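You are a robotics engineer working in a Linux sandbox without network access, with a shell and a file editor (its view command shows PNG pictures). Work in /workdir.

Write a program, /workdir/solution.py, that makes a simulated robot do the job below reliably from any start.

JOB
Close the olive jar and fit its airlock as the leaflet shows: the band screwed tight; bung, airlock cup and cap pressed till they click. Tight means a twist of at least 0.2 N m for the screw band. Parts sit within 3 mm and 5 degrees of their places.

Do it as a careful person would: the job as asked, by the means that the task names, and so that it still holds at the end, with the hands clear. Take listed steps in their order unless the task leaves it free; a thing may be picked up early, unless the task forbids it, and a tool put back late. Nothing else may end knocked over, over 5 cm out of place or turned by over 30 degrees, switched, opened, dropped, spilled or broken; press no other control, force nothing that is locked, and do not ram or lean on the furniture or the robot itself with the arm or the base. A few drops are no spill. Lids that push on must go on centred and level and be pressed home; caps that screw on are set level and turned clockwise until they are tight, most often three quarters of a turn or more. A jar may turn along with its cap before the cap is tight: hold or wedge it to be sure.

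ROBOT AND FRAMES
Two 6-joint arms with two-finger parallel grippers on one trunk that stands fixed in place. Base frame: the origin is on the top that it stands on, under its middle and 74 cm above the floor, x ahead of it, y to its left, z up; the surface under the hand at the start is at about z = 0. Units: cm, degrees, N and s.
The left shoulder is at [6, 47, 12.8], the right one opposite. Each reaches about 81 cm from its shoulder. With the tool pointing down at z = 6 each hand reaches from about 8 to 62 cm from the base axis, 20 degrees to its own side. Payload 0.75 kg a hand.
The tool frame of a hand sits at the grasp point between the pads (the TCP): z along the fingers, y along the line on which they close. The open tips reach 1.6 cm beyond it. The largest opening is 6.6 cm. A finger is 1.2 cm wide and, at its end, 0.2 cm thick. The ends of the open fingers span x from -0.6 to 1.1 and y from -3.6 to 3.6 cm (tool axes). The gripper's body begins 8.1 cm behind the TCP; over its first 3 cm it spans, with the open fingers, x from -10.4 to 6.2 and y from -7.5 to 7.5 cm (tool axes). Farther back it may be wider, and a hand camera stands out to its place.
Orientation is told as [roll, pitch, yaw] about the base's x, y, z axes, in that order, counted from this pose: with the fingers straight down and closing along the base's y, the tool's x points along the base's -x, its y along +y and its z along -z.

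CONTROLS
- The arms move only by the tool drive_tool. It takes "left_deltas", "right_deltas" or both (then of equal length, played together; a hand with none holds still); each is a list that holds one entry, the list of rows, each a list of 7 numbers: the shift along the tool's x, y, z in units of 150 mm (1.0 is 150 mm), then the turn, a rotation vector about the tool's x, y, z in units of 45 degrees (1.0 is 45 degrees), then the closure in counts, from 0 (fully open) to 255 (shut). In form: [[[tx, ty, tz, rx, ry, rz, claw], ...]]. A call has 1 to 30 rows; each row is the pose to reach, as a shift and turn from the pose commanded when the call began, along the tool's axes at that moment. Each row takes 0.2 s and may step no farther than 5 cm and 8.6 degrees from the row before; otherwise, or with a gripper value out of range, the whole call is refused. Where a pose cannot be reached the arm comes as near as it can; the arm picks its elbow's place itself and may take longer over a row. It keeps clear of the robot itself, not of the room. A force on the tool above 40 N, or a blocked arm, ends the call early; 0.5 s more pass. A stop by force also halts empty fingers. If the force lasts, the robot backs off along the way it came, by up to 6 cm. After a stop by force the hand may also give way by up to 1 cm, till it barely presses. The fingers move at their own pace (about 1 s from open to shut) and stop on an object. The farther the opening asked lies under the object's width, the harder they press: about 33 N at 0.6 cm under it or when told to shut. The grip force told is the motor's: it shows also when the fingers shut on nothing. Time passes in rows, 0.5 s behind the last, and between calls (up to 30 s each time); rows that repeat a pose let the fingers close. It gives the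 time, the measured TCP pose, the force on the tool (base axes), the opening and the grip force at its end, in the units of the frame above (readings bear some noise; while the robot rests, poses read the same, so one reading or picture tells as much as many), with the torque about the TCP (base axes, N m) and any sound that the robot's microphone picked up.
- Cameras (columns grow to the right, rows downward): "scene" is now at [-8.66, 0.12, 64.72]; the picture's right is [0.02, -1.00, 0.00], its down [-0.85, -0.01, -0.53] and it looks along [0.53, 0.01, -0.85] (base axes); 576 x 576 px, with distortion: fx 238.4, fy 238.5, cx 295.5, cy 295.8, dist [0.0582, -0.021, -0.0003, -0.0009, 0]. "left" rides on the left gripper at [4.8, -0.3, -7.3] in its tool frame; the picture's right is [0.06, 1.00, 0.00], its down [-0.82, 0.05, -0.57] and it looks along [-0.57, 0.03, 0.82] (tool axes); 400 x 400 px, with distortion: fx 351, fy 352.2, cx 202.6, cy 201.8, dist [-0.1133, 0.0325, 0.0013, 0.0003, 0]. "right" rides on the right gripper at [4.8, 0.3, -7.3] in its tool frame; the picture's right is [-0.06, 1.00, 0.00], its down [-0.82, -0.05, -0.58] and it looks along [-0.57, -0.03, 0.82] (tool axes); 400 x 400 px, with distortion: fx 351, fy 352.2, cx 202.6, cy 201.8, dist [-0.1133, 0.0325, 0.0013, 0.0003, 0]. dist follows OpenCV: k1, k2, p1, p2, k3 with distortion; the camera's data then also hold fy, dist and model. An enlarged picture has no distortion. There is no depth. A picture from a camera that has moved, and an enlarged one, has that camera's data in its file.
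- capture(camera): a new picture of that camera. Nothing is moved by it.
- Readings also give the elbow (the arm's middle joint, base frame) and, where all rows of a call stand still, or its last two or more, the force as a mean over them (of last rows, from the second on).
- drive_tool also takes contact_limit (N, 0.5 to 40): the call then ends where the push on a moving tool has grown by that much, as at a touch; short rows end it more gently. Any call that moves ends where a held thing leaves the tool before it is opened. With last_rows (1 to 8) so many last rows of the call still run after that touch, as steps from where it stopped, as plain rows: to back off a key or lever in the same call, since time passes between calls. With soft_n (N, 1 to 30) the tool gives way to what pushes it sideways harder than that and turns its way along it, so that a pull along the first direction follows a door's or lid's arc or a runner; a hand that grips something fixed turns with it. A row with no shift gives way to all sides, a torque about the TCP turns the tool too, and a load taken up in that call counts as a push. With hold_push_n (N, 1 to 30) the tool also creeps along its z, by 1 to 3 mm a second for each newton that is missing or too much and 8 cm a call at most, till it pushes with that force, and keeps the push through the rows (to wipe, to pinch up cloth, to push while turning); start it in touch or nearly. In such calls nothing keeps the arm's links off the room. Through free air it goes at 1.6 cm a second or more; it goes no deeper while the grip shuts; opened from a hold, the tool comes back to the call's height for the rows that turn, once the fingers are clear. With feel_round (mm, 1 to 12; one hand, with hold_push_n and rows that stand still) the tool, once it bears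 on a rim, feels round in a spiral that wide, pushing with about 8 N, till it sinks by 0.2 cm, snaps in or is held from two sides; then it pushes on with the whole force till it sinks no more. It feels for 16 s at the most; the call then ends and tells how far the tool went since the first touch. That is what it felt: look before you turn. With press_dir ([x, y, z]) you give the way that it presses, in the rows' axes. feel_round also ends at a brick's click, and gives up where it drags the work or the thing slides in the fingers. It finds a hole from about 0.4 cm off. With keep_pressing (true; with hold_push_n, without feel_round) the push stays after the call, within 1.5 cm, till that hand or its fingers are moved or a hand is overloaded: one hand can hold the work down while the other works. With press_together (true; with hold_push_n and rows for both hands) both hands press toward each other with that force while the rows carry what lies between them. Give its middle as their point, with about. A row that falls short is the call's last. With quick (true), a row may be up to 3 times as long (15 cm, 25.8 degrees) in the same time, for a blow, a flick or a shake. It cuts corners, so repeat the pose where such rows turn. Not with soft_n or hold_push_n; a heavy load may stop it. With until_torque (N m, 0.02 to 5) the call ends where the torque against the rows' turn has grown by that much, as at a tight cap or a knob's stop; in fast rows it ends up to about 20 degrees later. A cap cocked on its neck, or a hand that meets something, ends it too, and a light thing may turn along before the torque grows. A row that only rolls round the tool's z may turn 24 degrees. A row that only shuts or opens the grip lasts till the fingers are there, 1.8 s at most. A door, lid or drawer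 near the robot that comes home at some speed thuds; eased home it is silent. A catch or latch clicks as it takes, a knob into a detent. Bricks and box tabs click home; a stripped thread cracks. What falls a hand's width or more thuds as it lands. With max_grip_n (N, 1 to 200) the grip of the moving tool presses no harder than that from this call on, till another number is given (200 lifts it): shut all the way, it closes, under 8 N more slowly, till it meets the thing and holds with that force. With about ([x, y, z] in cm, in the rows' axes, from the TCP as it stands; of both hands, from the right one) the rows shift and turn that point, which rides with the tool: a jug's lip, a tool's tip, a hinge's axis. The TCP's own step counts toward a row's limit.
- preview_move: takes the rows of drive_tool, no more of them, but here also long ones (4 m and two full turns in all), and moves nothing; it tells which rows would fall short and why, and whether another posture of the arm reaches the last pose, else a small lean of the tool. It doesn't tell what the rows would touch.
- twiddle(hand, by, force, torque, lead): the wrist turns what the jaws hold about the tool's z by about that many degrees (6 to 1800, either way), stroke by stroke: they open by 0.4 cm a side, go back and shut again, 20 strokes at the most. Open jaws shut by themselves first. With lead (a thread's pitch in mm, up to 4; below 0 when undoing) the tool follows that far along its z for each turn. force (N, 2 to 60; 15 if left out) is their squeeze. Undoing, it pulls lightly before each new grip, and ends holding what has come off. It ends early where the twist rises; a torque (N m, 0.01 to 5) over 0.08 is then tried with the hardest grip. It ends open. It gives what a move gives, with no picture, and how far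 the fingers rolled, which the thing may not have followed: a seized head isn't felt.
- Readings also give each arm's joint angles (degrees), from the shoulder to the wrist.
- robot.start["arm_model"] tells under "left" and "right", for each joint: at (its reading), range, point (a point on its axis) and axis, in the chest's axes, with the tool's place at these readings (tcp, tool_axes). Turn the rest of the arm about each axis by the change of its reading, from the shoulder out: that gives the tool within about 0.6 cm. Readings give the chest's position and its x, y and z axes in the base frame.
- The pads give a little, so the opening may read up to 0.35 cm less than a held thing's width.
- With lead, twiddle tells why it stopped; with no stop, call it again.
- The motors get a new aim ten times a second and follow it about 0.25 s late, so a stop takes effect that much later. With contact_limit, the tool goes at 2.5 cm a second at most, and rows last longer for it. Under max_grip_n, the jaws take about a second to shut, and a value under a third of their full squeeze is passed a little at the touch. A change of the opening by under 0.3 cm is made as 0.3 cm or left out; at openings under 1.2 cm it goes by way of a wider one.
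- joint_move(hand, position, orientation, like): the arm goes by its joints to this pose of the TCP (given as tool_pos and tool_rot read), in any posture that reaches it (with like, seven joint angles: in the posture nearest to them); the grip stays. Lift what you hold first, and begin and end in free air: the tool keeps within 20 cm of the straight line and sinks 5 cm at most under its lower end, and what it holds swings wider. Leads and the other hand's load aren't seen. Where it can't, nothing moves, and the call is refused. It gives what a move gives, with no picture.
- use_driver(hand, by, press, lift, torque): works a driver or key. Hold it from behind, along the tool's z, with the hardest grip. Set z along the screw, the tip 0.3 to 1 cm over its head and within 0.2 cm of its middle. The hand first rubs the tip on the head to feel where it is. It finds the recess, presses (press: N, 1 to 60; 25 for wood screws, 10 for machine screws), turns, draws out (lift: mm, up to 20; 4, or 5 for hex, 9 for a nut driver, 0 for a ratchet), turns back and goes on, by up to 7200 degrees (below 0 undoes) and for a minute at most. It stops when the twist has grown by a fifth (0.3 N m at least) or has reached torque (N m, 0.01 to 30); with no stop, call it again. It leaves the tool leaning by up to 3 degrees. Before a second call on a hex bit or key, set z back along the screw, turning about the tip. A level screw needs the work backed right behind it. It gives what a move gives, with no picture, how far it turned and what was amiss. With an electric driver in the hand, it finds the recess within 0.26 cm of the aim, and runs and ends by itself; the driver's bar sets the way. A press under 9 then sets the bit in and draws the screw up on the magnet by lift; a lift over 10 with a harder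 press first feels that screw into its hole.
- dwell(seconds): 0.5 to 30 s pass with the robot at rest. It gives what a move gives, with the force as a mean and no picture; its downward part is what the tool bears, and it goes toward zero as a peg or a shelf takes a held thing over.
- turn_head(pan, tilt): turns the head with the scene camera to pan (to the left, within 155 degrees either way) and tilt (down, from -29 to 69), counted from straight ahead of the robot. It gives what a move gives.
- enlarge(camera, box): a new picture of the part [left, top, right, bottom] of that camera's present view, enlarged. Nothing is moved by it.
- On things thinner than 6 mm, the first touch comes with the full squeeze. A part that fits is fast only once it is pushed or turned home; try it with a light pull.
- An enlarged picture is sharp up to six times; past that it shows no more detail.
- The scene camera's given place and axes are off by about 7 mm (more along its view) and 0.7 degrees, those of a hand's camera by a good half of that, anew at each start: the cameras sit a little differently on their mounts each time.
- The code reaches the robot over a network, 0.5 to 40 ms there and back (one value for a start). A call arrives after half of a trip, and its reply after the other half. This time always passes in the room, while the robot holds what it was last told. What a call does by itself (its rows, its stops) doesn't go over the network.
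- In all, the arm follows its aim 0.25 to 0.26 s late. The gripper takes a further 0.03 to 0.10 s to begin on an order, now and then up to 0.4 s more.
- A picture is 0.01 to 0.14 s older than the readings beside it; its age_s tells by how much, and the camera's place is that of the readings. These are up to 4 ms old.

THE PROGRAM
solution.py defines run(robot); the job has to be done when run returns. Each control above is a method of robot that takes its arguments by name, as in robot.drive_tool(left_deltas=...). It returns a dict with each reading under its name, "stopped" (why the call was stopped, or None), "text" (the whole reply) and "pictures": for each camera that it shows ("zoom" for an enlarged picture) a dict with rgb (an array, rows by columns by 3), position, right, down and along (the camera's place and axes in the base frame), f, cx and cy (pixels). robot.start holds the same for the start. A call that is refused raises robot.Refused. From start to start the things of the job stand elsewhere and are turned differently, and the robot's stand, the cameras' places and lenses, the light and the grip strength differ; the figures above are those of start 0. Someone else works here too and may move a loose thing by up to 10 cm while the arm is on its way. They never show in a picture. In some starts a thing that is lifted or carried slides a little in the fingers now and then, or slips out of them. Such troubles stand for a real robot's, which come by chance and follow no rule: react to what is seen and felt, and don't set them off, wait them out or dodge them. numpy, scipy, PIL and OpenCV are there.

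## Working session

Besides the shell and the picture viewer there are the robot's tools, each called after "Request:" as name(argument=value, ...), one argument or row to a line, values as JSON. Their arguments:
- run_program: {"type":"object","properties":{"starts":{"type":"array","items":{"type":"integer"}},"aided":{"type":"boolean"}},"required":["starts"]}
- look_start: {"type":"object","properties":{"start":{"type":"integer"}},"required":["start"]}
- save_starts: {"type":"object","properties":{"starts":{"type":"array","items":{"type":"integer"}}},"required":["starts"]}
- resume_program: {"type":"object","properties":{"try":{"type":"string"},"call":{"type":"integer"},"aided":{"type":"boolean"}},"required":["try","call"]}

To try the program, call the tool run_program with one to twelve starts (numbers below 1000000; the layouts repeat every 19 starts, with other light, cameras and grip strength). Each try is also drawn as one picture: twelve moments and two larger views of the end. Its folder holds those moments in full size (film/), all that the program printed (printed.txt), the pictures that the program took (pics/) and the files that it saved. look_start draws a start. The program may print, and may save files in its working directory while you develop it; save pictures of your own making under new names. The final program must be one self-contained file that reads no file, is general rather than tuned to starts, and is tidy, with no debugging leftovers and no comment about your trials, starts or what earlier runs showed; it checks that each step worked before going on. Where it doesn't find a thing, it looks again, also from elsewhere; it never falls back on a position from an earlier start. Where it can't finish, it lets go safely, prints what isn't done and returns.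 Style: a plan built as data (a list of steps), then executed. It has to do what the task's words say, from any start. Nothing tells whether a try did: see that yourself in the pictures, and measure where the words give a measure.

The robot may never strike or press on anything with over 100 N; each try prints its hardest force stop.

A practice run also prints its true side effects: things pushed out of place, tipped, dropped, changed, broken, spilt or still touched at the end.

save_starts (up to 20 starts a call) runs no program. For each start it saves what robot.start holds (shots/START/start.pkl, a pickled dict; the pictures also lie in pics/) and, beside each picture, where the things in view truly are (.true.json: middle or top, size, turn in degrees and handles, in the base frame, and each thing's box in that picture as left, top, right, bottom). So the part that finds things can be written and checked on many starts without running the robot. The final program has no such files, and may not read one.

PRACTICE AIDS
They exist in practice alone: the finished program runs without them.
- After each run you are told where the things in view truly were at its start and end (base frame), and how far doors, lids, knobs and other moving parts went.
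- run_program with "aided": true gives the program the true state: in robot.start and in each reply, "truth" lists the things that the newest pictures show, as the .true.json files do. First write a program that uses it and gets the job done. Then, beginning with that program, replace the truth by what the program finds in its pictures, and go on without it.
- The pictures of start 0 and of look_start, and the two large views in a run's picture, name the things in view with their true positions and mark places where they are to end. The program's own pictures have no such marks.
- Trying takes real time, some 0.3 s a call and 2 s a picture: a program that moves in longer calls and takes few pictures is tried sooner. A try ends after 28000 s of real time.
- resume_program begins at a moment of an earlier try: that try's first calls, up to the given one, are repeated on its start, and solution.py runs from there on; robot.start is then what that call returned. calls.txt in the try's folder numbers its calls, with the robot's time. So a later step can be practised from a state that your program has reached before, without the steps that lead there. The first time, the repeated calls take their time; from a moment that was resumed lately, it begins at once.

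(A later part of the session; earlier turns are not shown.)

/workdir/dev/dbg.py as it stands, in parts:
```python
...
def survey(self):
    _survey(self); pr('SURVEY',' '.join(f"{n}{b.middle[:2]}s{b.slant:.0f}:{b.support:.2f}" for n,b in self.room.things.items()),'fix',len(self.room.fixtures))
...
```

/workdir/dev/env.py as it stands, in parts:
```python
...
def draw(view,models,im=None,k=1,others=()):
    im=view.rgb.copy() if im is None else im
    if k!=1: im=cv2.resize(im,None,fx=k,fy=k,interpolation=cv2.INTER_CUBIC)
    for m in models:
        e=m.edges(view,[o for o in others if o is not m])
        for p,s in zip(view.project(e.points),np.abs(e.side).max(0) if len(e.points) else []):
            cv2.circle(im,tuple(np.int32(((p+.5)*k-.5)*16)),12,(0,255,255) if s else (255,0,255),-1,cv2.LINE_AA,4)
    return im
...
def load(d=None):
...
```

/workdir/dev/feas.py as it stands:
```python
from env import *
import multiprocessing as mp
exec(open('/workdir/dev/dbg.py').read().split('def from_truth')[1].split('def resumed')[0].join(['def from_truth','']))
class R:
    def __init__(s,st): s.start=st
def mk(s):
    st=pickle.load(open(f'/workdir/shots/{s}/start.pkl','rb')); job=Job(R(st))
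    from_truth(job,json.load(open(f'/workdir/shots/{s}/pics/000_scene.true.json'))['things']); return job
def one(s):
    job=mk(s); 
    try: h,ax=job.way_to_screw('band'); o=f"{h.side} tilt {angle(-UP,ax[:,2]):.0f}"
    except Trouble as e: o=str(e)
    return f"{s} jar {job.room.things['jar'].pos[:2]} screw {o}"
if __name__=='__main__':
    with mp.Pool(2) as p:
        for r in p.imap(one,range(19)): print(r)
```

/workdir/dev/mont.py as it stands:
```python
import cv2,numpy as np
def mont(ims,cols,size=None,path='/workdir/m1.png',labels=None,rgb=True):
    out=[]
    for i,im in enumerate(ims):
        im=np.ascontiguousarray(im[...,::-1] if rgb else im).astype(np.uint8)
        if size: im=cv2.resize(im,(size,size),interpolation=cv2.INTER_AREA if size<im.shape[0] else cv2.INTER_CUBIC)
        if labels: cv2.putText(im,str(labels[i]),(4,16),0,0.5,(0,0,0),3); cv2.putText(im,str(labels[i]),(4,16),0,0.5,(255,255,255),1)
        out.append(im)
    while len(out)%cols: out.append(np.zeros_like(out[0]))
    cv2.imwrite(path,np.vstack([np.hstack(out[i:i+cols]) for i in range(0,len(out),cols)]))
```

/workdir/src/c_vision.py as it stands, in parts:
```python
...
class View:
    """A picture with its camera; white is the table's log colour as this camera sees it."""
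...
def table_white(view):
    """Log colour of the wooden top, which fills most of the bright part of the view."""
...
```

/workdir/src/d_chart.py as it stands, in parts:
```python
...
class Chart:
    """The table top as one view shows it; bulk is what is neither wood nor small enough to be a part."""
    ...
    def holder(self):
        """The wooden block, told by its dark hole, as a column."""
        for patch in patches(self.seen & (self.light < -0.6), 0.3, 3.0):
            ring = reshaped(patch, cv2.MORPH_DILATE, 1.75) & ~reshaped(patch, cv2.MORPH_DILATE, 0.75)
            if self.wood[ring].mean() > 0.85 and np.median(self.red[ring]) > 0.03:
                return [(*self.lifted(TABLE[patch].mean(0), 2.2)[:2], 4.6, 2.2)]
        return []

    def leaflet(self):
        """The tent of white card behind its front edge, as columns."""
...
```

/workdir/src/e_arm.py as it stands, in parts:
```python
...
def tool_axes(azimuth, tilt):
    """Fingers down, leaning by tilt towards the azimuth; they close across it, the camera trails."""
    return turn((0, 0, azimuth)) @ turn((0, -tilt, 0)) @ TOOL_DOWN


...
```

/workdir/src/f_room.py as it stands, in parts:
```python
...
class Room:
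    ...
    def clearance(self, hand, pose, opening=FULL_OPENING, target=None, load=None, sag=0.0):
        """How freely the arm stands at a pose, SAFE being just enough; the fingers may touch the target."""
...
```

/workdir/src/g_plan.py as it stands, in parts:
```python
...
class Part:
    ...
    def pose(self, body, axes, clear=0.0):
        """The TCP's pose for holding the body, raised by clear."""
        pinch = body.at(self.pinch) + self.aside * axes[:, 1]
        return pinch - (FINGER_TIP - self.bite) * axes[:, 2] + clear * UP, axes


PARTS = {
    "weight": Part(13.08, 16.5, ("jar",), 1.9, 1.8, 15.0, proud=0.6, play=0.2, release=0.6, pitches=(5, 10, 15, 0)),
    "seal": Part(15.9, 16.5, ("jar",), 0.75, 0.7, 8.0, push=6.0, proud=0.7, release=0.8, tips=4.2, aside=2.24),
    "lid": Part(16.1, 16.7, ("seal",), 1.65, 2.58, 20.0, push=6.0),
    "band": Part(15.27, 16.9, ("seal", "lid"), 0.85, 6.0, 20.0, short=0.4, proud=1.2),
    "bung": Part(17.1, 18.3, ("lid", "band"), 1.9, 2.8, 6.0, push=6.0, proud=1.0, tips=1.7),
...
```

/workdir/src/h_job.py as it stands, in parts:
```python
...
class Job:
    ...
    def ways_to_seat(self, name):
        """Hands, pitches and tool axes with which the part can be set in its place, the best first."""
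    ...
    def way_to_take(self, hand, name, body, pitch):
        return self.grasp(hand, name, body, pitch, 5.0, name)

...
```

```bash
cd /workdir; for s in 2 5 7; do echo == $s; grep -v -E "^(Trace|  File|    )" runs/022_start$s/log.txt | cut -c1-200 | head -24 | tail -9; done; echo == 0; cut -c1-200 runs/022_start0/log.txt | sed -n 12,90p
```

```text
== 2
[21 55] TROUBLE the jar is not where it was expected
[21 55] recover
[25 60] survey
[27 63]    TRUE weight [ -1.2 -38.7  29.5] tilt 10
[30 63] SURVEY jar[28.23 -4.5 ]s0:0.86 float[ 28.48 -17.06]s0:0.98 seal[18.08 22.63]s0:0.97 bung[ 46.16 -14.51]s0:0.97 band[31.56 16.05]s0:0.96 lid[42.69  2.06]s0:0.96 cap[ 16.79 -10.62]s0:0.95 cup[20
[31 84] set_aside right
[31 84] TROUBLE not written
[31 84] Traceback (most recent call last):
<run_path>.Trouble: the jar is not where it was expected
== 5
[20 49] TROUBLE the jar is not where it was expected
[20 49] recover
[24 54] survey
[26 57]    TRUE weight [11.  36.1 30.3] tilt 5
[29 57] SURVEY jar[17.86  6.91]s0:0.96 lid[44.28 -3.75]s0:0.99 float[ 23.53 -11.98]s0:0.99 bung[26.37 -5.54]s0:0.98 cap[ 44.31 -22.33]s0:0.97 band[40.15 32.89]s0:0.96 seal[21.13 27.31]s0:0.95 cup[  4.
[29 57] set_aside left
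[29 57] TROUBLE not written
[29 57] Traceback (most recent call last):
<run_path>.Trouble: the jar is not where it was expected
== 7
[18 46] recover
[22 51] survey
[24 54]    TRUE weight [-13.1  38.9  29.9] tilt 15
[27 54] SURVEY jar[41.18  3.63]s0:0.57 bung[ 25.44 -26.43]s0:0.98 cap[14.66 -2.89]s0:0.96 lid[33.49 15.3 ]s0:0.96 seal[29.05 23.97]s0:0.94 float[ 38.37 -26.91]s0:0.94 band[42.46 30.51]s0:0.93 cup[ 13.
[27 54] set_aside left
[27 54] TROUBLE not written
[27 54] Traceback (most recent call last):
<run_path>.Trouble: the jar is not where it was expected

== 0
[18 43]    TRUE weight [-2.8 -2.2 23. ] tilt 1
[18 43]   fit#8 weight moved [ 0.    0.02 -0.01] turn [-0.1   0.03  0.  ] at [33.32 -4.13 22.03] sup 0.93 fill 0.93 
[18 43]   fit#9 jar moved [-0.04 -1.18  1.97] turn [ 0. -0.  0.] at [35.17 -2.87  1.97] sup 0.72 fill 0.90 rel [-1.85 -1.26  0.  ]
[21 48]    TRUE weight [-0.8 -0.9 21. ] tilt 0
[21 48]   fit#10 weight moved [ 0.01 -0.03 -0.01] turn [0.11 0.01 0.  ] at [35.26 -2.85 20.07] sup 0.95 fill 0.93 
[21 48]   fit#11 jar moved [ 0.74  0.65 -1.03] turn [0. 0. 0.] at [35.91 -2.22  0.94] sup 0.87 fill 0.97 rel [-0.64 -0.64  0.  ]
[23 50]    TRUE weight [-0.2 -0.3 20. ] tilt 0
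[23 50]   fit#12 weight moved [0.   0.01 0.04] turn [ 0.    0.08 -0.  ] at [35.95 -2.27 19.06] sup 0.97 fill 0.96 
[23 50]   fit#13 jar moved [ 0.16  0.11 -0.34] turn [ 0. -0. -0.] at [36.07 -2.1   0.6 ] sup 0.86 fill 0.96 rel [-0.12 -0.17  0.  ]
[25 53]    TRUE weight [-0.1 -0.1 19.6] tilt 0
[25 53]   fit#14 weight moved [ 0.02  0.01 -0.03] turn [ 0.02 -0.02 -0.  ] at [36.06 -2.05 18.71] sup 0.96 fill 0.97 
[25 53]   fit#15 jar moved [ 0.01  0.03 -0.05] turn [ 0. -0.  0.] at [36.08 -2.08  0.56] sup 0.87 fill 0.98 rel [-0.01  0.02  0.  ]
[27 59] bear 4.16 0.0 went [ 0.    0.13 -4.2 ] F [5.5, 7.3, 12.4]
[29 60]    TRUE weight [ 0.   0.  14.4] tilt 0
[29 60]   fit#16 weight moved [-0.02 -0.   -0.02] turn [-0.08  0.27 -0.  ] at [36.07 -1.93 13.49] sup 0.71 fill 0.79 
[29 60]   fit#17 jar moved [-0.08  0.04 -0.02] turn [-0.  0.  0.] at [36.   -2.04  0.53] sup 0.80 fill 0.97 rel [0.07 0.11 0.  ]
[29 60] GAUGE weight [ 0.07  0.11 -0.12] slant 0.5
[33 65]   fit#18 weight moved [-0.07  0.11 -0.12] turn [-0.19  0.3   0.  ] at [36.   -1.97 13.52] sup 0.78 fill 0.89 
[33 65]   fit#19 jar moved [-0.05  0.05 -0.11] turn [-0.  0.  0.] at [36.03 -2.03  0.44] sup 0.88 fill 0.99 rel [-0.02  0.05  0.  ]
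[33 65] GAUGE weight [-0.02  0.05 -0.  ] slant 0.4
[33 65] put seal
[33 65] take left seal
[37 79]   fit#20 seal moved [2.41 0.84 0.38] turn [ 0.49 -3.91  0.  ] at [16.72 34.83  0.38] sup 0.66 fill 0.78 
[39 80]   fit#21 seal moved [-0.26 -0.02 -0.41] turn [ 2.28  0.96 -0.  ] at [16.06 34.78 -0.  ] sup 0.97 fill 0.73 
[41 82]   fit#22 seal moved [ 0.02 -0.01  0.01] turn [ 0.2   0.07 -0.  ] at [16.14 34.63 -0.07] sup 0.97 fill 0.70 
[45 87]   fit#23 seal moved [-0.03  0.07  0.12] turn [-0.06  0.11  0.  ] at [15.66 35.12  4.28] sup 0.91 fill 0.66 
[46 94] align left seal
[47 94]    TRUE seal [-1.9  3.6 22.2] tilt 3
[47 94]   fit#24 seal moved [ 0.06 -0.04 -0.07] turn [-2.41 -2.39 -0.02] at [34.24  0.92 21.71] sup 0.91 fill 0.82 
[47 94]   fit#25 jar moved [ 0.21 -0.55 -0.54] turn [-0. -0.  0.] at [36.29 -2.63  0.01] sup 0.78 fill 0.94 rel [-2.05  3.55  0.  ]
[50 99]    TRUE seal [ 0.1  0.1 18.7] tilt 1
[50 99]   fit#26 seal moved [0.   0.03 0.01] turn [-0.16 -0.08  0.  ] at [36.25 -2.58 18.07] sup 0.94 fill 0.84 
[50 99]   fit#27 jar moved [-0.15 -0.02 -0.18] turn [-0.  0.  0.] at [36.14 -2.65 -0.17] sup 0.78 fill 0.92 rel [0.11 0.08 0.  ]
[52 102]    TRUE seal [ 0.1  0.  18.2] tilt 1
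[52 102]   fit#28 seal moved [ 0.01 -0.01 -0.03] turn [-0.01 -0.08 -0.  ] at [36.23 -2.7  17.6 ] sup 0.94 fill 0.84 
[52 102]   fit#29 jar moved [ 0.   -0.   -0.01] turn [-0.  0. -0.] at [36.14 -2.66 -0.17] sup 0.80 fill 0.90 rel [ 0.09 -0.04  0.  ]
[56 111] bear 1.47 6.0 went [ 0.01 -0.04 -1.07] F [0.5, 0.9, 7.7]
[58 112]    TRUE seal [ 0.   0.  16.7] tilt 2
[58 112]   fit#30 seal moved [-0.05 -0.02  0.1 ] turn [-0.49  1.78 -0.  ] at [36.05 -2.68 16.13] sup 0.93 fill 0.82 
[58 112]   fit#31 jar moved [-0.09  0.05  0.04] turn [-0.  0.  0.] at [36.04 -2.61 -0.13] sup 0.87 fill 0.90 rel [ 0.   -0.08  0.  ]
[58 112] GAUGE seal [ 0.   -0.08  0.36] slant 1.5
[62 117]   fit#32 seal moved [-0.04 -0.07  0.37] turn [-0.52  1.4   0.  ] at [36.09 -2.73 16.1 ] sup 0.96 fill 0.91 
[62 117]   fit#33 jar moved [-0.14  0.23 -0.2 ] turn [-0. -0.  0.] at [36.   -2.42 -0.37] sup 0.38 fill 0.55 rel [ 0.09 -0.31  0.  ]
[62 117] GAUGE seal [-0.05 -0.07  0.37] slant 1.5
[62 117] press seal
[64 118]   fit#34 seal moved [-0.03 -0.07  0.39] turn [-0.55  1.46  0.  ] at [36.1  -2.73 16.12] sup 0.98 fill 0.91 
[67 123]   fit#35 seal moved [-0.05  0.06  0.01] turn [-0.01 -0.06  0.  ] at [36.05 -2.67 16.13] sup 0.98 fill 0.94 
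[68 126] bear 2.02 12.0 went [-0.04 -0.09 -2.01] F [8.3, -14.1, 20.8]
[71 130]    TRUE seal [ 0.  -0.1 16.4] tilt 3
[71 130]   fit#36 seal moved [-0.1  -0.11  0.12] turn [-3.34 -1.58  0.  ] at [36.05 -2.79 15.85] sup 0.98 fill 0.92 
[71 130]   fit#37 jar moved [-0.32  0.36 -0.68] turn [ 0.  0. -0.] at [35.82 -2.3  -0.85] sup 0.64 fill 0.64 rel [ 0.24 -0.49  0.  ]
[71 130] GAUGE seal [ 0.24 -0.49  0.8 ] slant 3.7
[72 130]   fit#38 seal moved [ 0.03 -0.1  -0.26] turn [-2.79 -2.87  0.1 ] at [36.09 -2.79 15.87] sup 0.98 fill 0.91 
[74 133]   fit#39 seal moved [-0.02  0.02  0.  ] turn [-0.03 -0.19  0.01] at [36.07 -2.77 15.87] sup 0.97 fill 0.93 
[75 136] bear 1.45 16.0 went [-0.14  0.1  -1.29] F [1.6, 1.6, 14.4]
[78 140]    TRUE seal [ 0.  -0.1 16.3] tilt 1
[78 140]   fit#40 seal moved [-0.09 -0.06  0.03] turn [-1.3  -0.33  0.  ] at [36.06 -2.72 15.75] sup 0.97 fill 0.94 
[78 140]   fit#41 jar moved [-0.15  0.14 -0.22] turn [-0.  0.  0.] at [36.   -2.52 -0.39] sup 0.26 fill 0.76 rel [ 0.06 -0.2   0.  ]
[78 140] GAUGE seal [-0.08 -0.07  0.03] slant 1.3
[78 140] put lid
[78 140] take left lid
[80 145]   fit#42 lid moved [ 1.22 -0.87 -0.17] turn [-0.73  0.21  0.  ] at [28.97 12.85 -0.17] sup 0.83 fill 0.99 
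[82 148]   fit#43 lid moved [-0.12 -0.   -0.03] turn [-0.18  0.13  0.  ] at [28.88 12.94 -0.24] sup 0.83 fill 0.97 
[86 152]   fit#44 lid moved [ 0.05 -0.05  0.17] turn [-0.15  0.19  0.01] at [28.51 13.39  3.14] sup 0.94 fill 0.95 
[87 156] align left lid
[88 156]    TRUE lid [-1.8  3.2 23.1] tilt 1
[88 156]   fit#45 lid moved [-0.01 -0.04 -0.02] turn [-0.05 -0.06  0.  ] at [34.38  0.49 21.8 ] sup 0.80 fill 0.95 
[88 156]   fit#46 seal moved [-0.39  1.08 -0.33] turn [ 0.04 -0.02  0.  ] at [35.76 -1.57 -0.5 ] sup 0.31 fill 0.00 rel [-1.37  2.08  0.  ]
[88 156] TROUBLE the seal is not where it was expected
[88 156] recover
[92 160] survey
[94 164]    TRUE lid [-7.8 44.3 30.2] tilt 20
[95 164]    TRUE lid [-7.8 44.3 30.1] tilt 20
[97 164] SURVEY jar[34.92 -1.82]s0:0.67 float[20.76  1.77]s0:0.99 bung[ 25.08 -24.69]s0:0.99 cap[ 25.46 -31.27]s0:0.99 band[35.36 23.14]s0:0.95 cup[ 16.49 -13.16]s90:0.84 fix 142
[97 164] set_aside left
[97 164] TROUBLE not written
[97 164] Traceback (most recent call last):
  File "solution.py", line 1378, in execute
    getattr(self, action)(name)
```

```bash
cd /workdir; for s in 2 5 7; do echo == $s; grep -E "fit#" runs/022_start$s/log.txt | cut -c1-170 | tail -5; done; cat > dev/sh.py <<'EOF'
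"""sh.py [s=400] [-r] RUN_START:n,n,n ... : show fits"""
from env import *
a=sys.argv[1:]; raw='-r' in a; guess='-g' in a; a=[x for x in a if x[0]!='-']; size=400
if a[0].startswith('s='): size=int(a.pop(0)[2:])
ims=[];lab=[]
for x in a:
    d,ns=x.split(':'); r,st=d.split('_'); S=load(f'/workdir/runs/{int(r):03d}_start{st}')
    for i in map(int,ns.split(',')):
        s=S[i]; v=s['view']; ms=([s['guess' if guess else 'body']] if 'body' in s else [])+s.get('others',[])
        k=2 if size>450 else 1
        ims.append(v.rgb if raw else draw(v,ms,k=k,others=s.get('others',[]))); lab.append(f"{d}:{i} {s['tag']} {ms[0].support if ms else 0:.2f}")
mont(ims,min(len(ims),1600//size),size,labels=lab)
EOF
```

```text
== 2
[13 42]   fit#6 weight moved [-0.19 -0.22 -0.02] turn [-0.13  0.11 -0.  ] at [9.47 7.65 0.14] sup 0.87 fill 0.92 
[15 45]   fit#7 weight moved [0.01 0.02 0.05] turn [ 0.1   0.03 -0.  ] at [9.49 7.68 0.19] sup 0.87 fill 0.91 
[19 50]   fit#8 weight moved [0.04 0.04 0.15] turn [ 0.2  -0.13  0.  ] at [9.41 7.07 2.53] sup 0.88 fill 0.87 
[21 55]   fit#9 weight moved [-0.04 -0.05  0.01] turn [-0.16  0.19  0.  ] at [26.4  -7.77 21.84] sup 0.93 fill 0.90 
[21 55]   fit#10 jar moved [-2.28  0.04 -1.46] turn [ 0. -0.  0.] at [25.75 -4.82 -1.46] sup 0.39 fill 0.29 rel [ 0.65 -2.95  0.  ]
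== 5
[12 38]   fit#6 weight moved [0.17 0.01 0.08] turn [-0.    0.05  0.  ] at [41.09 12.91 -0.08] sup 1.00 fill 0.95 
[14 40]   fit#7 weight moved [ 0.   -0.   -0.02] turn [-0.02 -0.    0.  ] at [41.1 12.9 -0.1] sup 1.00 fill 0.95 
[18 45]   fit#8 weight moved [ 0.01 -0.04  0.23] turn [-0.49 -0.07  0.01] at [40.67 13.36  2.75] sup 0.92 fill 0.95 
[20 49]   fit#9 weight moved [0.02 0.02 0.01] turn [ 0.09 -0.02  0.  ] at [16.91  9.69 22.07] sup 0.98 fill 0.94 
[20 49]   fit#10 jar moved [-0.24  3.1  -0.05] turn [ 0. -0.  0.] at [17.62 10.02 -0.05] sup 0.38 fill 0.22 rel [-0.72 -0.33  0.  ]
== 7
[10 34]   fit#5 weight moved [ 0.39  0.2  -0.04] turn [ 1.26 -2.85  0.  ] at [12.38 16.43 -0.04] sup 0.89 fill 0.93 
[12 37]   fit#6 weight moved [ 0.18  0.06 -0.  ] turn [0.02 0.26 0.  ] at [12.12 16.31 -0.  ] sup 0.92 fill 0.92 
[16 42]   fit#7 weight moved [-0.02 -0.05  0.04] turn [-0.6   0.1   0.01] at [12.   17.08  3.72] sup 0.87 fill 0.95 
[18 46]   fit#8 weight moved [-0.01  0.   -0.05] turn [ 0.2   0.09 -0.  ] at [38.75  6.06 21.38] sup 0.94 fill 0.92 
[18 46]   fit#9 jar moved [-0.61  3.28 -0.84] turn [-0.  0.  0.] at [40.41  6.98 -0.84] sup 0.35 fill 0.27 rel [-1.66 -0.92  0.  ]
```

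```bash
cd /workdir/dev; python3 sh.py 22_2:10 22_5:10 22_7:9 22_0:46,9,25,37,41
```

```text
(no output)
```

View /workdir/m1.png

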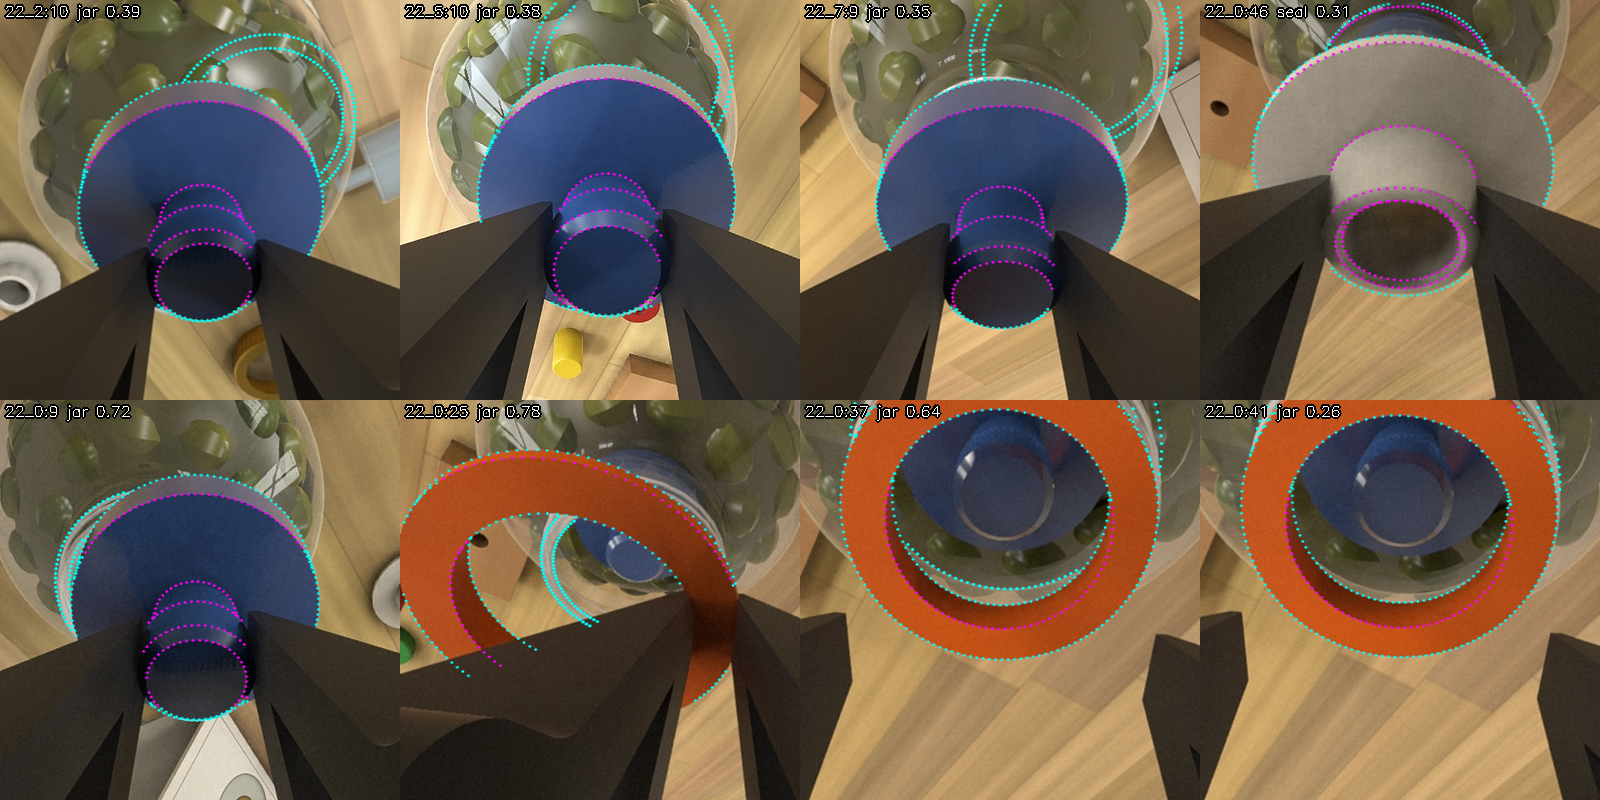

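```bash
cd /workdir; cut -c1-230 runs/022_start1/log.txt | sed -n 5,24p; echo; grep -n "put lid" runs/022_start8/log.txt; awk '/put lid/{f=1} f' runs/022_start8/log.txt | cut -c1-250 | grep -v "fit#.*\(lid\|seal\) moved" | head -50
```

```text
[8 7] SURVEY jar[26.59  5.03]s0:0.93 bung[15.25 -4.93]s0:1.00 lid[18.34 35.29]s0:0.98 float[ 30.03 -20.39]s0:0.97 seal[13.04 14.42]s0:0.97 band[34.13 27.07]s0:0.94 weight[39.37 16.95]s0:0.94 cup[ 40.94 -32.9 ]s90:0.93 cap[39.19  1
[8 7] put weight
[8 7] take left weight
[11 37]   fit#5 weight moved [ 0.87 -1.24  0.19] turn [-4.94 -0.07  0.  ] at [40.25 15.59  0.2 ] sup 1.00 fill 0.96 
[13 40]   fit#6 weight moved [0.16 0.04 0.14] turn [ 0.15 -0.45  0.  ] at [40.41 16.47  0.24] sup 1.00 fill 0.96 
[17 45]   fit#7 weight moved [ 0.13  0.02 -0.91] turn [-1.25 -1.92 -0.02] at [40.05 16.8   2.1 ] sup 0.92 fill 0.95 
[18 50] STOP stopped in row 16 (left hand): the held thing left the tool; the commanded pose is now the measured one
[18 50] TEXT heard: thud
[18 50] TROUBLE the left arm stopped in row 16 (left hand): the held thing left the tool; the commanded pose is now the measured one
[18 50] recover
[22 53] survey
[27 57] SURVEY jar[26.59  5.04]s0:0.93 bung[15.25 -4.93]s0:0.99 lid[18.34 35.29]s0:0.98 float[ 30.05 -20.4 ]s0:0.97 seal[13.04 14.41]s0:0.97 band[34.13 27.07]s0:0.94 cup[ 40.94 -32.9 ]s90:0.93 cap[39.19  1.2 ]s0:0.69 fix 142
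[29 75] put weight
[31 78] relay weight
[31 78] TROUBLE no hand can bring the weight within reach
[31 78] recover
[35 89] survey
[41 94] SURVEY jar[26.59  5.04]s0:0.93 bung[15.25 -4.93]s0:1.00 lid[18.34 35.29]s0:0.98 float[ 30.05 -20.4 ]s0:0.97 seal[13.04 14.42]s0:0.96 band[34.13 27.07]s0:0.94 cup[ 40.94 -32.9 ]s90:0.93 cap[39.19  1.2 ]s0:0.70 fix 142
[43 110] put weight
[45 114] relay weight

63:[75 130] put lid
[75 130] put lid
[75 130] take left lid
[85 154] align left lid
[86 154]    TRUE lid [-1.7  4.9 23.4] tilt 2
[89 159]    TRUE lid [-0.4  1.3 20. ] tilt 1
[91 162]    TRUE lid [-0.3  1.4 20. ] tilt 1
[93 167] bear 1.42 6.0 went [-0.03 -0.04 -1.4 ] F [3.2, -5.3, 11.1]
[95 168]    TRUE seal [-0.3  1.2 16.9] tilt 1; lid [-0.3  1.3 17.8] tilt 1
[95 168] GAUGE lid [-0.06  0.06 -0.08] slant 1.7
[99 174]    TRUE seal [-0.3  1.2 16.9] tilt 0; lid [-0.3  1.3 17.8] tilt 0
[99 174] GAUGE lid [-0.08  0.09 -0.15] slant 1.2
[99 174] put band
[99 174] take left band
[101 180]   fit#51 band moved [ 0.85 -0.42  0.13] turn [ 0.9   0.19 -0.  ] at [38.49 15.26  0.13] sup 0.94 fill 0.92 
[103 183]    TRUE weight [-0.1 -0.1 14.4] tilt 0
[103 183]   fit#52 band moved [-0.01  0.12 -0.01] turn [ 0.12  0.13 -0.  ] at [38.5  15.27  0.19] sup 0.97 fill 0.94 
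[107 187]   fit#53 band moved [ 0.05 -0.04  0.22] turn [-0.93 -0.92  0.  ] at [38.04 15.63  3.36] sup 0.98 fill 0.92 
[108 190] STOP stopped in row 8 (left hand): the held thing left the tool; the commanded pose is now the measured one
[108 190] TEXT heard: thud
[108 190] TROUBLE the left arm stopped in row 8 (left hand): the held thing left the tool; the commanded pose is now the measured one
[108 190] recover
[112 194] survey
[117 198] SURVEY jar[27.33 -8.26]s0:0.75 bung[ 37.36 -33.18]s0:0.98 band[39.82  8.58]s0:0.98 float[ 25.94 -34.7 ]s0:0.97 cap[ 18.36 -21.9 ]s0:0.95 cup[44.97 -8.28]s90:0.80 fix 142
[119 213] put band
[119 213] take left band
[121 218]   fit#57 band moved [ 0.73 -0.5   0.25] turn [-0.02 -0.22  0.  ] at [40.55  8.08  0.25] sup 0.95 fill 0.93 
[123 221]   fit#58 band moved [0.08 0.09 0.03] turn [0.04 0.04 0.  ] at [40.61  8.17  0.26] sup 0.97 fill 0.94 
[127 226]   fit#59 band moved [-0.05 -0.11  0.25] turn [-0.89 -0.97 -0.  ] at [40.14  8.47  2.97] sup 0.98 fill 0.90 
[128 229] STOP stopped in row 7 (left hand): the held thing left the tool; the commanded pose is now the measured one
[128 229] TEXT heard: thud
[128 229] TROUBLE the left arm stopped in row 7 (left hand): the held thing left the tool; the commanded pose is now the measured one
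[128 229] recover
[132 232] survey
[138 238] SURVEY jar[27.34 -8.26]s0:0.77 bung[ 37.36 -33.18]s0:0.99 float[ 25.94 -34.7 ]s0:0.97 cap[ 18.35 -21.9 ]s0:0.95 band[36.67  5.29]s0:0.91 cup[45.47 -6.52]s90:0.79 fix 142
[140 256] put band
[140 256] relay band
[140 256] TROUBLE no hand can bring the band within reach
[140 256] recover
[144 261] survey
[148 261] SURVEY jar[27.33 -8.26]s0:0.76 bung[ 37.36 -33.18]s0:0.98 float[ 25.94 -34.7 ]s0:0.96 cap[ 18.36 -21.9 ]s0:0.95 band[36.67  5.28]s0:0.90 cup[44.94 -8.08]s90:0.83 fix 142
[150 279] put band
[150 279] relay band
[150 279] TROUBLE no hand can bring the band within reach
[150 279] recover
[154 284] survey
[160 287] SURVEY jar[27.34 -8.25]s0:0.75 bung[ 37.36 -33.18]s0:0.98 float[ 25.94 -34.7 ]s0:0.97 cap[ 18.35 -21.9 ]s0:0.96 band[36.67  5.29]s0:0.90 cup[44.84 -8.28]s90:0.80 fix 142
[162 303] put band
[162 303] relay band
[162 303] TROUBLE no hand can bring the band within reach
[162 303] recover
```

View /workdir/runs/022_start8/film.png

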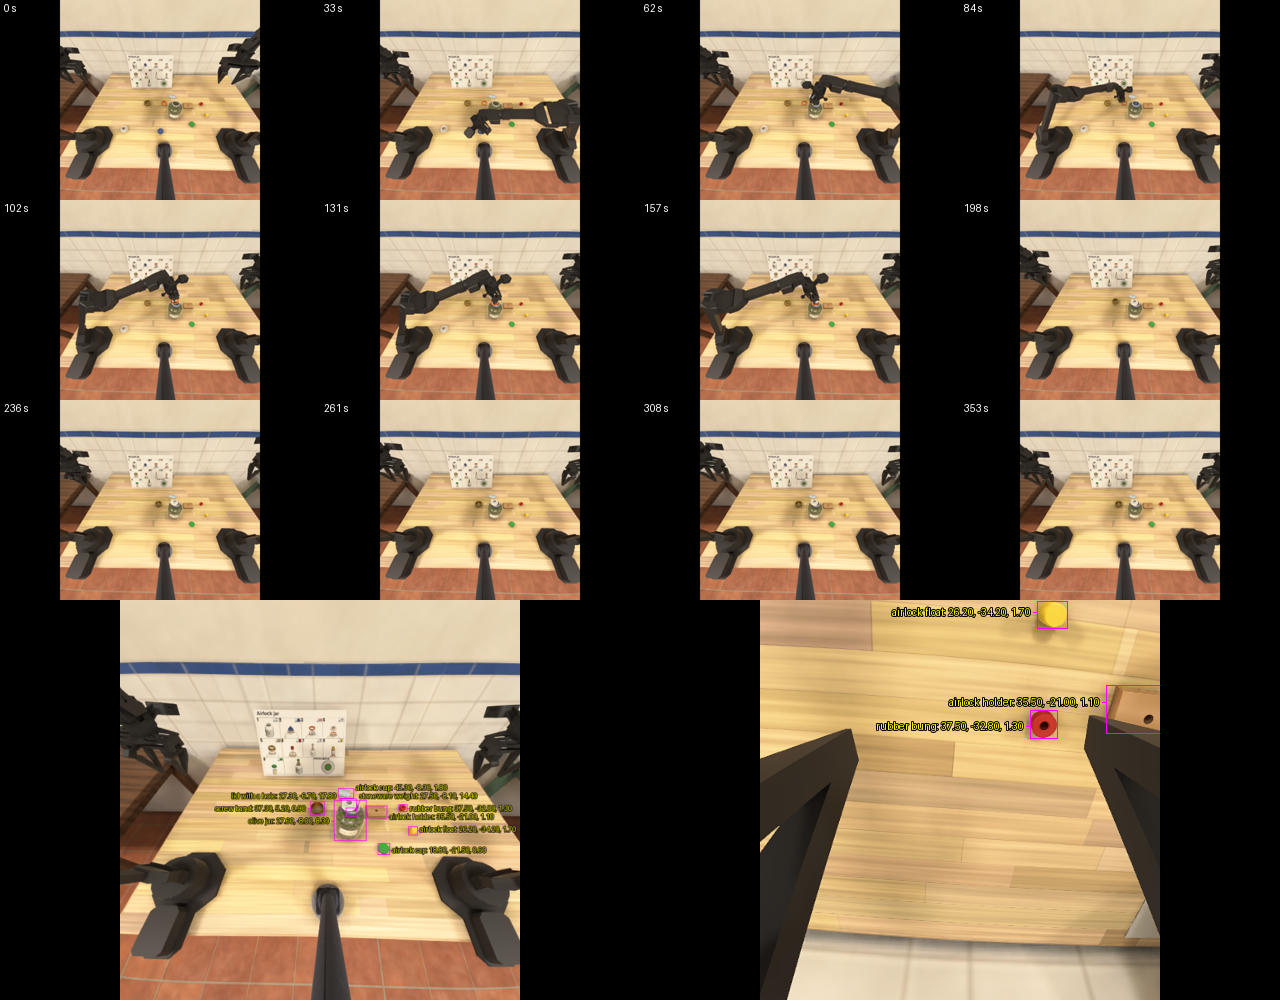

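```bash
cd /workdir; sed -n 27,62p runs/022_start8/log.txt | cut -c1-170; cd dev; cat > t18.py <<'EOF'
from feas import *
job=mk(8); th=job.room.things
for n in('weight','seal','lid'): del th[n]
th['band'].pos=np.array([36.67,5.28,0]); th['jar'].pos=np.array([27.33,-8.26,0]); job.room.stack_top=18.3
print([(h.side,p) for h,p,a in job.ways_to_seat('band')])
for h in job.hands:
    for pitch in (0,15,30,45):
        print(h.side,pitch,[f"{job.room.clearance(h,PARTS['band'].pose(th['band'],tool_axes(a,pitch)),6.6,'band'):.1f}" for a in range(-180,180,30)])
EOF
python3 t18.py
```

```text
[37 67]   fit#17 weight moved [ 0.01  0.01 -0.13] turn [-0.33 -0.07  0.  ] at [28.09 -7.41 12.89] sup 0.81 fill 0.91 
[37 67]   fit#18 jar moved [ 0.01 -0.01 -0.11] turn [-0.01  0.    0.  ] at [28.1  -7.43 -0.17] sup 0.88 fill 0.99 rel [-0.01  0.01  0.  ]
[37 67] GAUGE weight [-0.01  0.01 -0.02] slant 0.3
[37 67] put seal
[37 67] take left seal
[40 78]   fit#19 seal moved [ 0.59 -0.43  0.27] turn [-0.8  -0.94  0.  ] at [38.7  -0.24  0.27] sup 0.97 fill 0.98 
[42 80]   fit#20 seal moved [ 0.09 -0.03  0.04] turn [0.09 0.04 0.  ] at [38.7  -0.19  0.26] sup 0.97 fill 0.96 
[46 85]   fit#21 seal moved [0.1  0.01 0.3 ] turn [-0.96 -0.57  0.01] at [38.23  0.18  2.75] sup 0.95 fill 0.90 
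[47 89] align left seal
[48 89]    TRUE seal [-0.7  4.3 21.2] tilt 1
[48 89]   fit#22 seal moved [-0.06 -0.02 -0.02] turn [-0.08 -0.15 -0.  ] at [26.84 -4.16 21.03] sup 0.93 fill 0.87 
[48 89]   fit#23 jar moved [-0.86  0.86  1.79] turn [-0. -0.  0.] at [27.22 -6.55  1.73] sup 0.74 fill 0.63 rel [-0.38  2.39  0.  ]
[51 94]    TRUE seal [-0.3  1.9 19.9] tilt 1
[51 94]   fit#24 seal moved [ 0.05  0.02 -0.03] turn [-0.01 -0.23 -0.  ] at [27.23 -6.57 19.74] sup 0.92 fill 0.88 
[51 94]   fit#25 jar moved [ 0.06 -0.15 -0.09] turn [-0. -0.  0.] at [27.28 -6.7   1.64] sup 0.61 fill 0.43 rel [-0.05  0.13  0.  ]
[53 97]    TRUE seal [-0.2  1.8 19.7] tilt 0
[53 97]   fit#26 seal moved [-0.02  0.01  0.01] turn [ 0.08 -0.05 -0.  ] at [27.33 -6.71 19.61] sup 0.93 fill 0.89 
[53 97]   fit#27 jar moved [ 0.03 -0.47 -0.36] turn [ 0. -0.  0.] at [27.3  -7.17  1.28] sup 0.64 fill 0.68 rel [0.02 0.46 0.  ]
[55 99]    TRUE seal [-0.3  1.3 19.6] tilt 0
[55 99]   fit#28 seal moved [ 0.02  0.   -0.03] turn [-0.01 -0.09  0.  ] at [27.3  -7.18 19.41] sup 0.94 fill 0.88 
[55 99]   fit#29 jar moved [ 0.03 -0.06 -0.08] turn [-0. -0. -0.] at [27.34 -7.24  1.2 ] sup 0.58 fill 0.70 rel [-0.03  0.06  0.  ]
[61 113] bear 1.50 6.0 went [ 0.01 -0.04 -1.79] F [6.0, -11.9, 15.8]
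[63 114]    TRUE seal [-0.2  1.1 16.9] tilt 0
[63 114]   fit#30 seal moved [ 0.01 -0.04  0.08] turn [0.04 0.33 0.  ] at [27.35 -7.34 16.78] sup 0.95 fill 0.86 
[63 114]   fit#31 jar moved [ 0.02  0.01 -0.13] turn [-0. -0.  0.] at [27.36 -7.23  1.07] sup 0.90 fill 0.00 rel [-0.01 -0.11  0.  ]
[63 114] GAUGE seal [-0.01 -0.11 -0.19] slant 0.7
[67 119]   fit#32 seal moved [-0.03 -0.09 -0.36] turn [ 0.23  0.33 -0.  ] at [27.3  -7.32 16.74] sup 0.98 fill 0.94 
[67 119]   fit#33 jar moved [-0.03  0.06  0.15] turn [-0.01 -0.    0.  ] at [27.31 -7.18  1.35] sup 0.31 fill 0.06 rel [-0.   -0.15  0.  ]
[67 119] GAUGE seal [-0.03 -0.09 -0.36] slant 0.4
[67 119] press seal
[69 121]   fit#34 seal moved [-0.03 -0.08 -0.31] turn [ 0.17  0.42 -0.  ] at [27.31 -7.31 16.8 ] sup 0.98 fill 0.94 
[71 124]   fit#35 seal moved [ 0.01 -0.07 -0.04] turn [ 0.13 -0.02 -0.  ] at [27.32 -7.38 16.76] sup 0.98 fill 0.93 
[72 127] bear 1.76 12.0 went [ 0.   -0.01 -1.48] F [2.2, -6.5, 18.6]
[75 130]   fit#36 seal moved [-0.03 -0.14 -0.37] turn [ 0.35  0.26 -0.  ] at [27.31 -7.38 16.74] sup 0.98 fill 0.94 
[75 130]   fit#37 jar moved [-0.07 -0.03 -0.08] turn [-0.01 -0.    0.  ] at [27.27 -7.28  1.12] sup 0.48 fill 0.00 rel [ 0.04 -0.1   0.  ]
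[75 130] GAUGE seal [-0.03 -0.14 -0.37] slant 0.4
[('right', 15), ('right', 20), ('right', 25), ('left', 25), ('right', 30), ('left', 30), ('right', 10), ('right', 5), ('right', 0)]
left 0 ['2.7', '0.6', '0.4', '1.8', '2.4', '3.1', '2.7', '4.3', '4.2', '4.5', '-inf', '3.1']
left 15 ['4.6', '2.8', '3.1', '3.3', '3.8', '3.1', '0.9', '2.0', '1.3', '1.5', '-inf', '3.2']
left 30 ['4.0', '5.4', '5.4', '5.4', '5.4', '3.2', '0.3', '-0.7', '-1.0', '-inf', '-inf', '-inf']
left 45 ['-inf', '2.9', '2.9', '2.9', '2.9', '2.9', '0.3', '-3.7', '-4.6', '-inf', '-inf', '-inf']
right 0 ['-inf', '-inf', '-inf', '-inf', '-inf', '-inf', '-inf', '-inf', '-inf', '-inf', '-inf', '-inf']
right 15 ['-inf', '-inf', '-inf', '-inf', '-inf', '-inf', '0.9', '1.4', '1.3', '1.5', '1.3', '-inf']
right 30 ['-inf', '-inf', '-inf', '-inf', '-inf', '-inf', '0.3', '-0.7', '-1.0', '-0.9', '1.6', '-inf']
right 45 ['-inf', '-inf', '-inf', '-inf', '-inf', '-inf', '0.3', '-3.7', '-4.6', '-3.7', '0.8', '-inf']
```

```bash
cd /workdir/dev; python3 sh.py s=530 22_8:23,27,18 22_0:13,27,15; cp ../m1.png ../m2.png; cat > t18.py <<'EOF'
from env import *
S=[s for s in load('/workdir/runs/022_start8') if s['tag']=='chart']
for s in S[:3]+S[6:9]: print(np.round(Chart(s['view']).holder(),1))
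EOF
python3 t18.py
```

```text
[[ 35.1 -21.2   4.6   2.2]]
[]
[[ 35.1 -21.2   4.6   2.2]]
[[ 35.1 -21.2   4.6   2.2]]
[[57.  63.5  4.6  2.2]]
[[ 35.1 -21.2   4.6   2.2]]
```

View /workdir/m2.png

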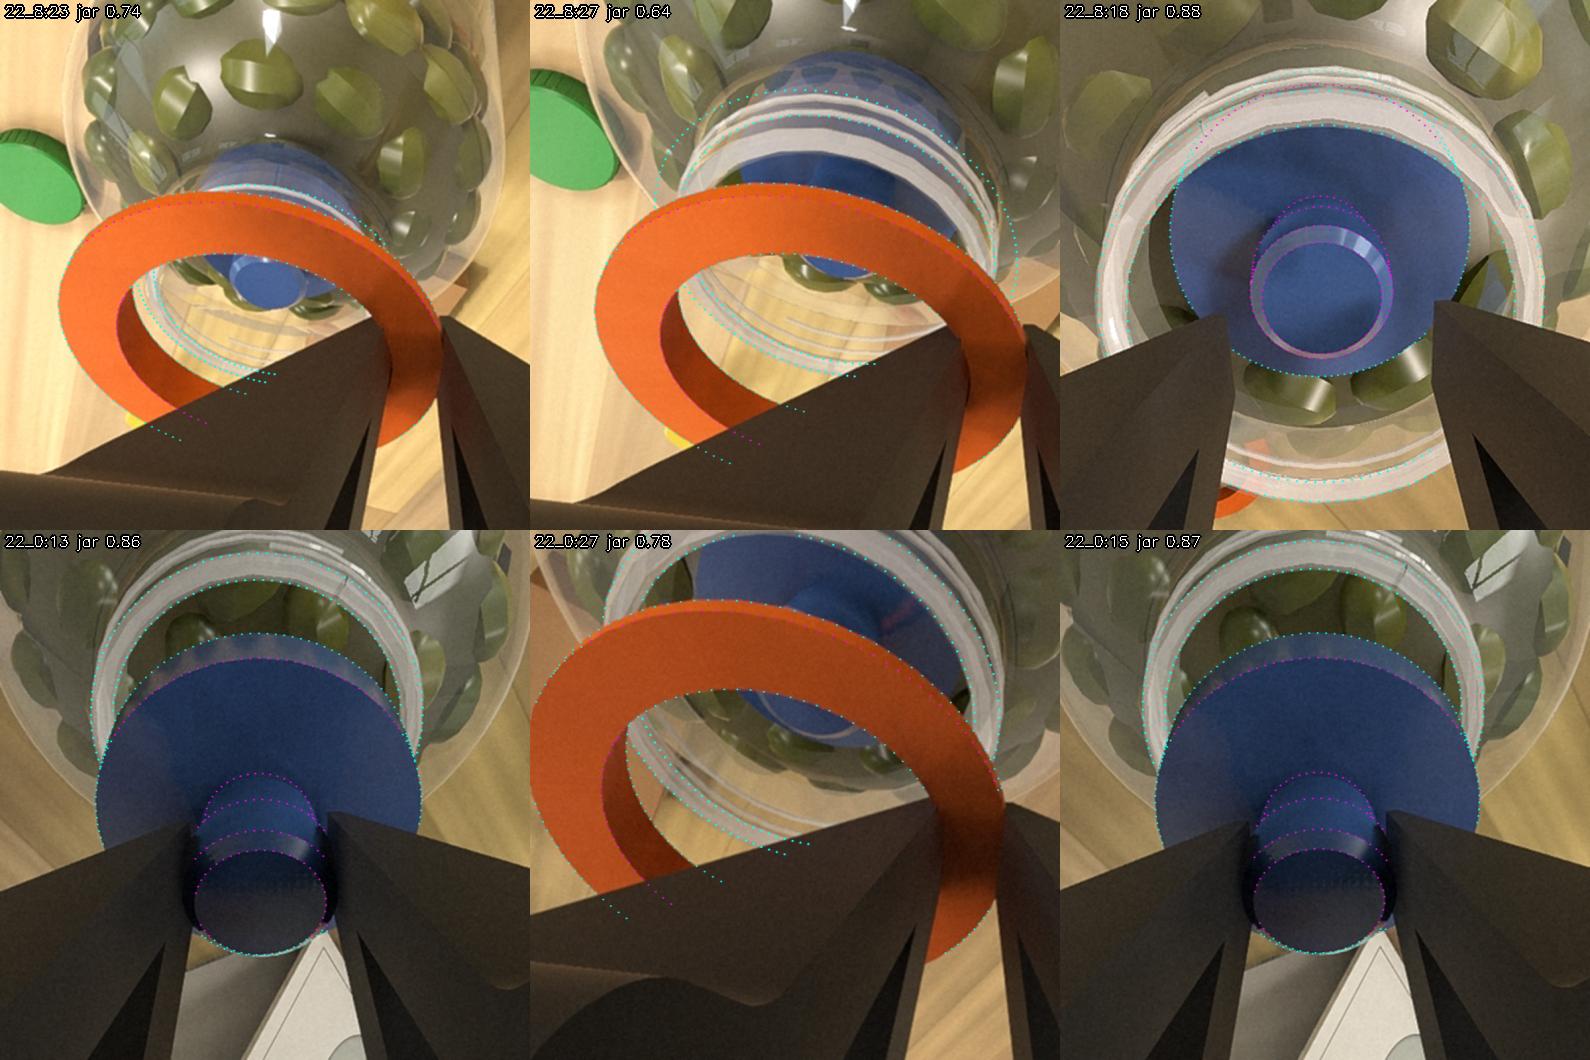

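```bash
cd /workdir/dev; ls ../runs/022_start8/pics | grep -v json | tr '\n' ' ' | cut -c1-1500; cat > t18.py <<'EOF'
from feas import *
def pic(f):
    d=json.load(open(f[:-4]+'.json')); d['rgb']=cv2.imread(f)[...,::-1]; return d
fs=sorted(glob.glob('/workdir/runs/022_start8/pics/*scene.png'))
for f in fs:
    v=View(pic(f)); v.white=table_white(v); L=np.array(Chart(v).leaflet()); print(f[-14:],L[0,:2],L[-7,:2],L[-1,:2])
EOF
python3 t18.py
```

```text
000_left.png 000_right.png 000_scene.png 002_left.png 004_right.png 005_scene.png 006_zoom.png 007_zoom.png 008_zoom.png 012_zoom.png 014_zoom.png 017_zoom.png 021_zoom.png 024_zoom.png 027_zoom.png 030_zoom.png 037_zoom.png 043_zoom.png 048_zoom.png 050_zoom.png 055_zoom.png 058_zoom.png 061_zoom.png 064_zoom.png 066_zoom.png 076_zoom.png 081_zoom.png 083_zoom.png 086_zoom.png 091_zoom.png 095_zoom.png 097_zoom.png 102_zoom.png 104_zoom.png 108_zoom.png 110_zoom.png 115_zoom.png 119_zoom.png 122_zoom.png 124_zoom.png 128_zoom.png 136_scene.png 137_zoom.png 138_zoom.png 139_zoom.png 144_zoom.png 146_zoom.png 151_zoom.png 160_scene.png 161_zoom.png 162_zoom.png 163_zoom.png 171_scene.png 172_zoom.png 173_zoom.png 174_zoom.png 184_scene.png 185_zoom.png 186_zoom.png 187_zoom.png 195_scene.png 196_zoom.png 197_zoom.png 198_zoom.png 208_scene.png 209_zoom.png 210_zoom.png 211_zoom.png 
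/000_scene.png [58.31 43.51] [60.14 -6.94] [77.68 -6.3 ]
/005_scene.png [58.24 44.76] [60.21 -6.93] [77.75 -6.27]
/136_scene.png [58.25 44.51] [60.19 -6.94] [77.73 -6.27]
/160_scene.png [58.25 44.51] [60.19 -6.94] [77.73 -6.27]
/171_scene.png [58.25 44.51] [60.19 -6.94] [77.73 -6.27]
/184_scene.png [58.2  45.51] [60.25 -6.93] [77.79 -6.24]
/195_scene.png [58.27 44.26] [60.18 -6.94] [77.72 -6.28]
/208_scene.png [58.24 44.76] [60.21 -6.93] [77.75 -6.27]
```

```bash
cd /workdir/dev; cat > t18.py <<'EOF'
from feas import *
def pic(f):
    d=json.load(open(f[:-4]+'.json')); d['rgb']=cv2.imread(f)[...,::-1]; return d
job=mk(8); P=iter(['160_scene','161_zoom','162_zoom','163_zoom']); job.link.picture=lambda *a: pic(f'/workdir/runs/022_start8/pics/{next(P)}.png'); job.park=lambda h:0
job.room.stack_top=18.3; job.survey(); th=job.room.things
print({n:b.pos for n,b in th.items()}, th['band'], job.room.fixtures[-2:])
print([(h.side,p) for h,p,a in job.ways_to_seat('band')])
for h in job.hands:
    for pitch in (0,15,30):
        print(h.side,pitch,job.way_to_take(h,'band',th['band'],pitch) is not None,[f"{job.room.clearance(h,PARTS['band'].pose(th['band'],tool_axes(a,pitch)),6.6,'band'):.1f}" for a in range(-180,180,30)])
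EOF
python3 t18.py
```

```text
{'jar': array([27.34, -8.26,  0.  ]), 'bung': array([ 37.36, -33.18,  -0.  ]), 'float': array([ 25.94, -34.7 ,   0.  ]), 'cap': array([ 18.35, -21.9 ,  -0.  ]), 'band': array([36.67,  5.29,  1.8 ]), 'cup': array([46.68, -3.23,  1.8 ])} Body(parts=(('band', 0.0),), pos=array([36.67,  5.29,  1.8 ]), axis=array([ 0., -0., -1.]), support=np.float64(0.9113813949485823)) [[ 35.12 -21.22   4.6    2.2 ]
 [ 35.12 -21.22   4.6    2.2 ]]
[('right', 15), ('right', 20), ('right', 25), ('left', 25), ('right', 30), ('left', 30), ('right', 10), ('right', 5), ('right', 0)]
left 0 False ['2.6', '0.6', '0.4', '1.8', '2.4', '3.1', '2.6', '4.3', '4.2', '4.5', '-inf', '3.1']
left 15 False ['4.6', '2.8', '3.1', '3.3', '3.8', '3.1', '0.9', '2.0', '1.3', '1.5', '-inf', '3.1']
left 30 False ['3.7', '5.5', '5.5', '5.5', '5.5', '3.1', '0.3', '-0.6', '-1.0', '-inf', '-inf', '-inf']
right 0 False ['-inf', '-inf', '-inf', '-inf', '-inf', '-inf', '-inf', '-inf', '-inf', '-inf', '-inf', '-inf']
right 15 False ['-inf', '-inf', '-inf', '-inf', '-inf', '-inf', '0.9', '1.5', '1.3', '1.5', '1.4', '-inf']
right 30 False ['-inf', '-inf', '-inf', '-inf', '-inf', '-inf', '0.3', '-0.6', '-1.0', '-0.9', '1.6', '-inf']
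```

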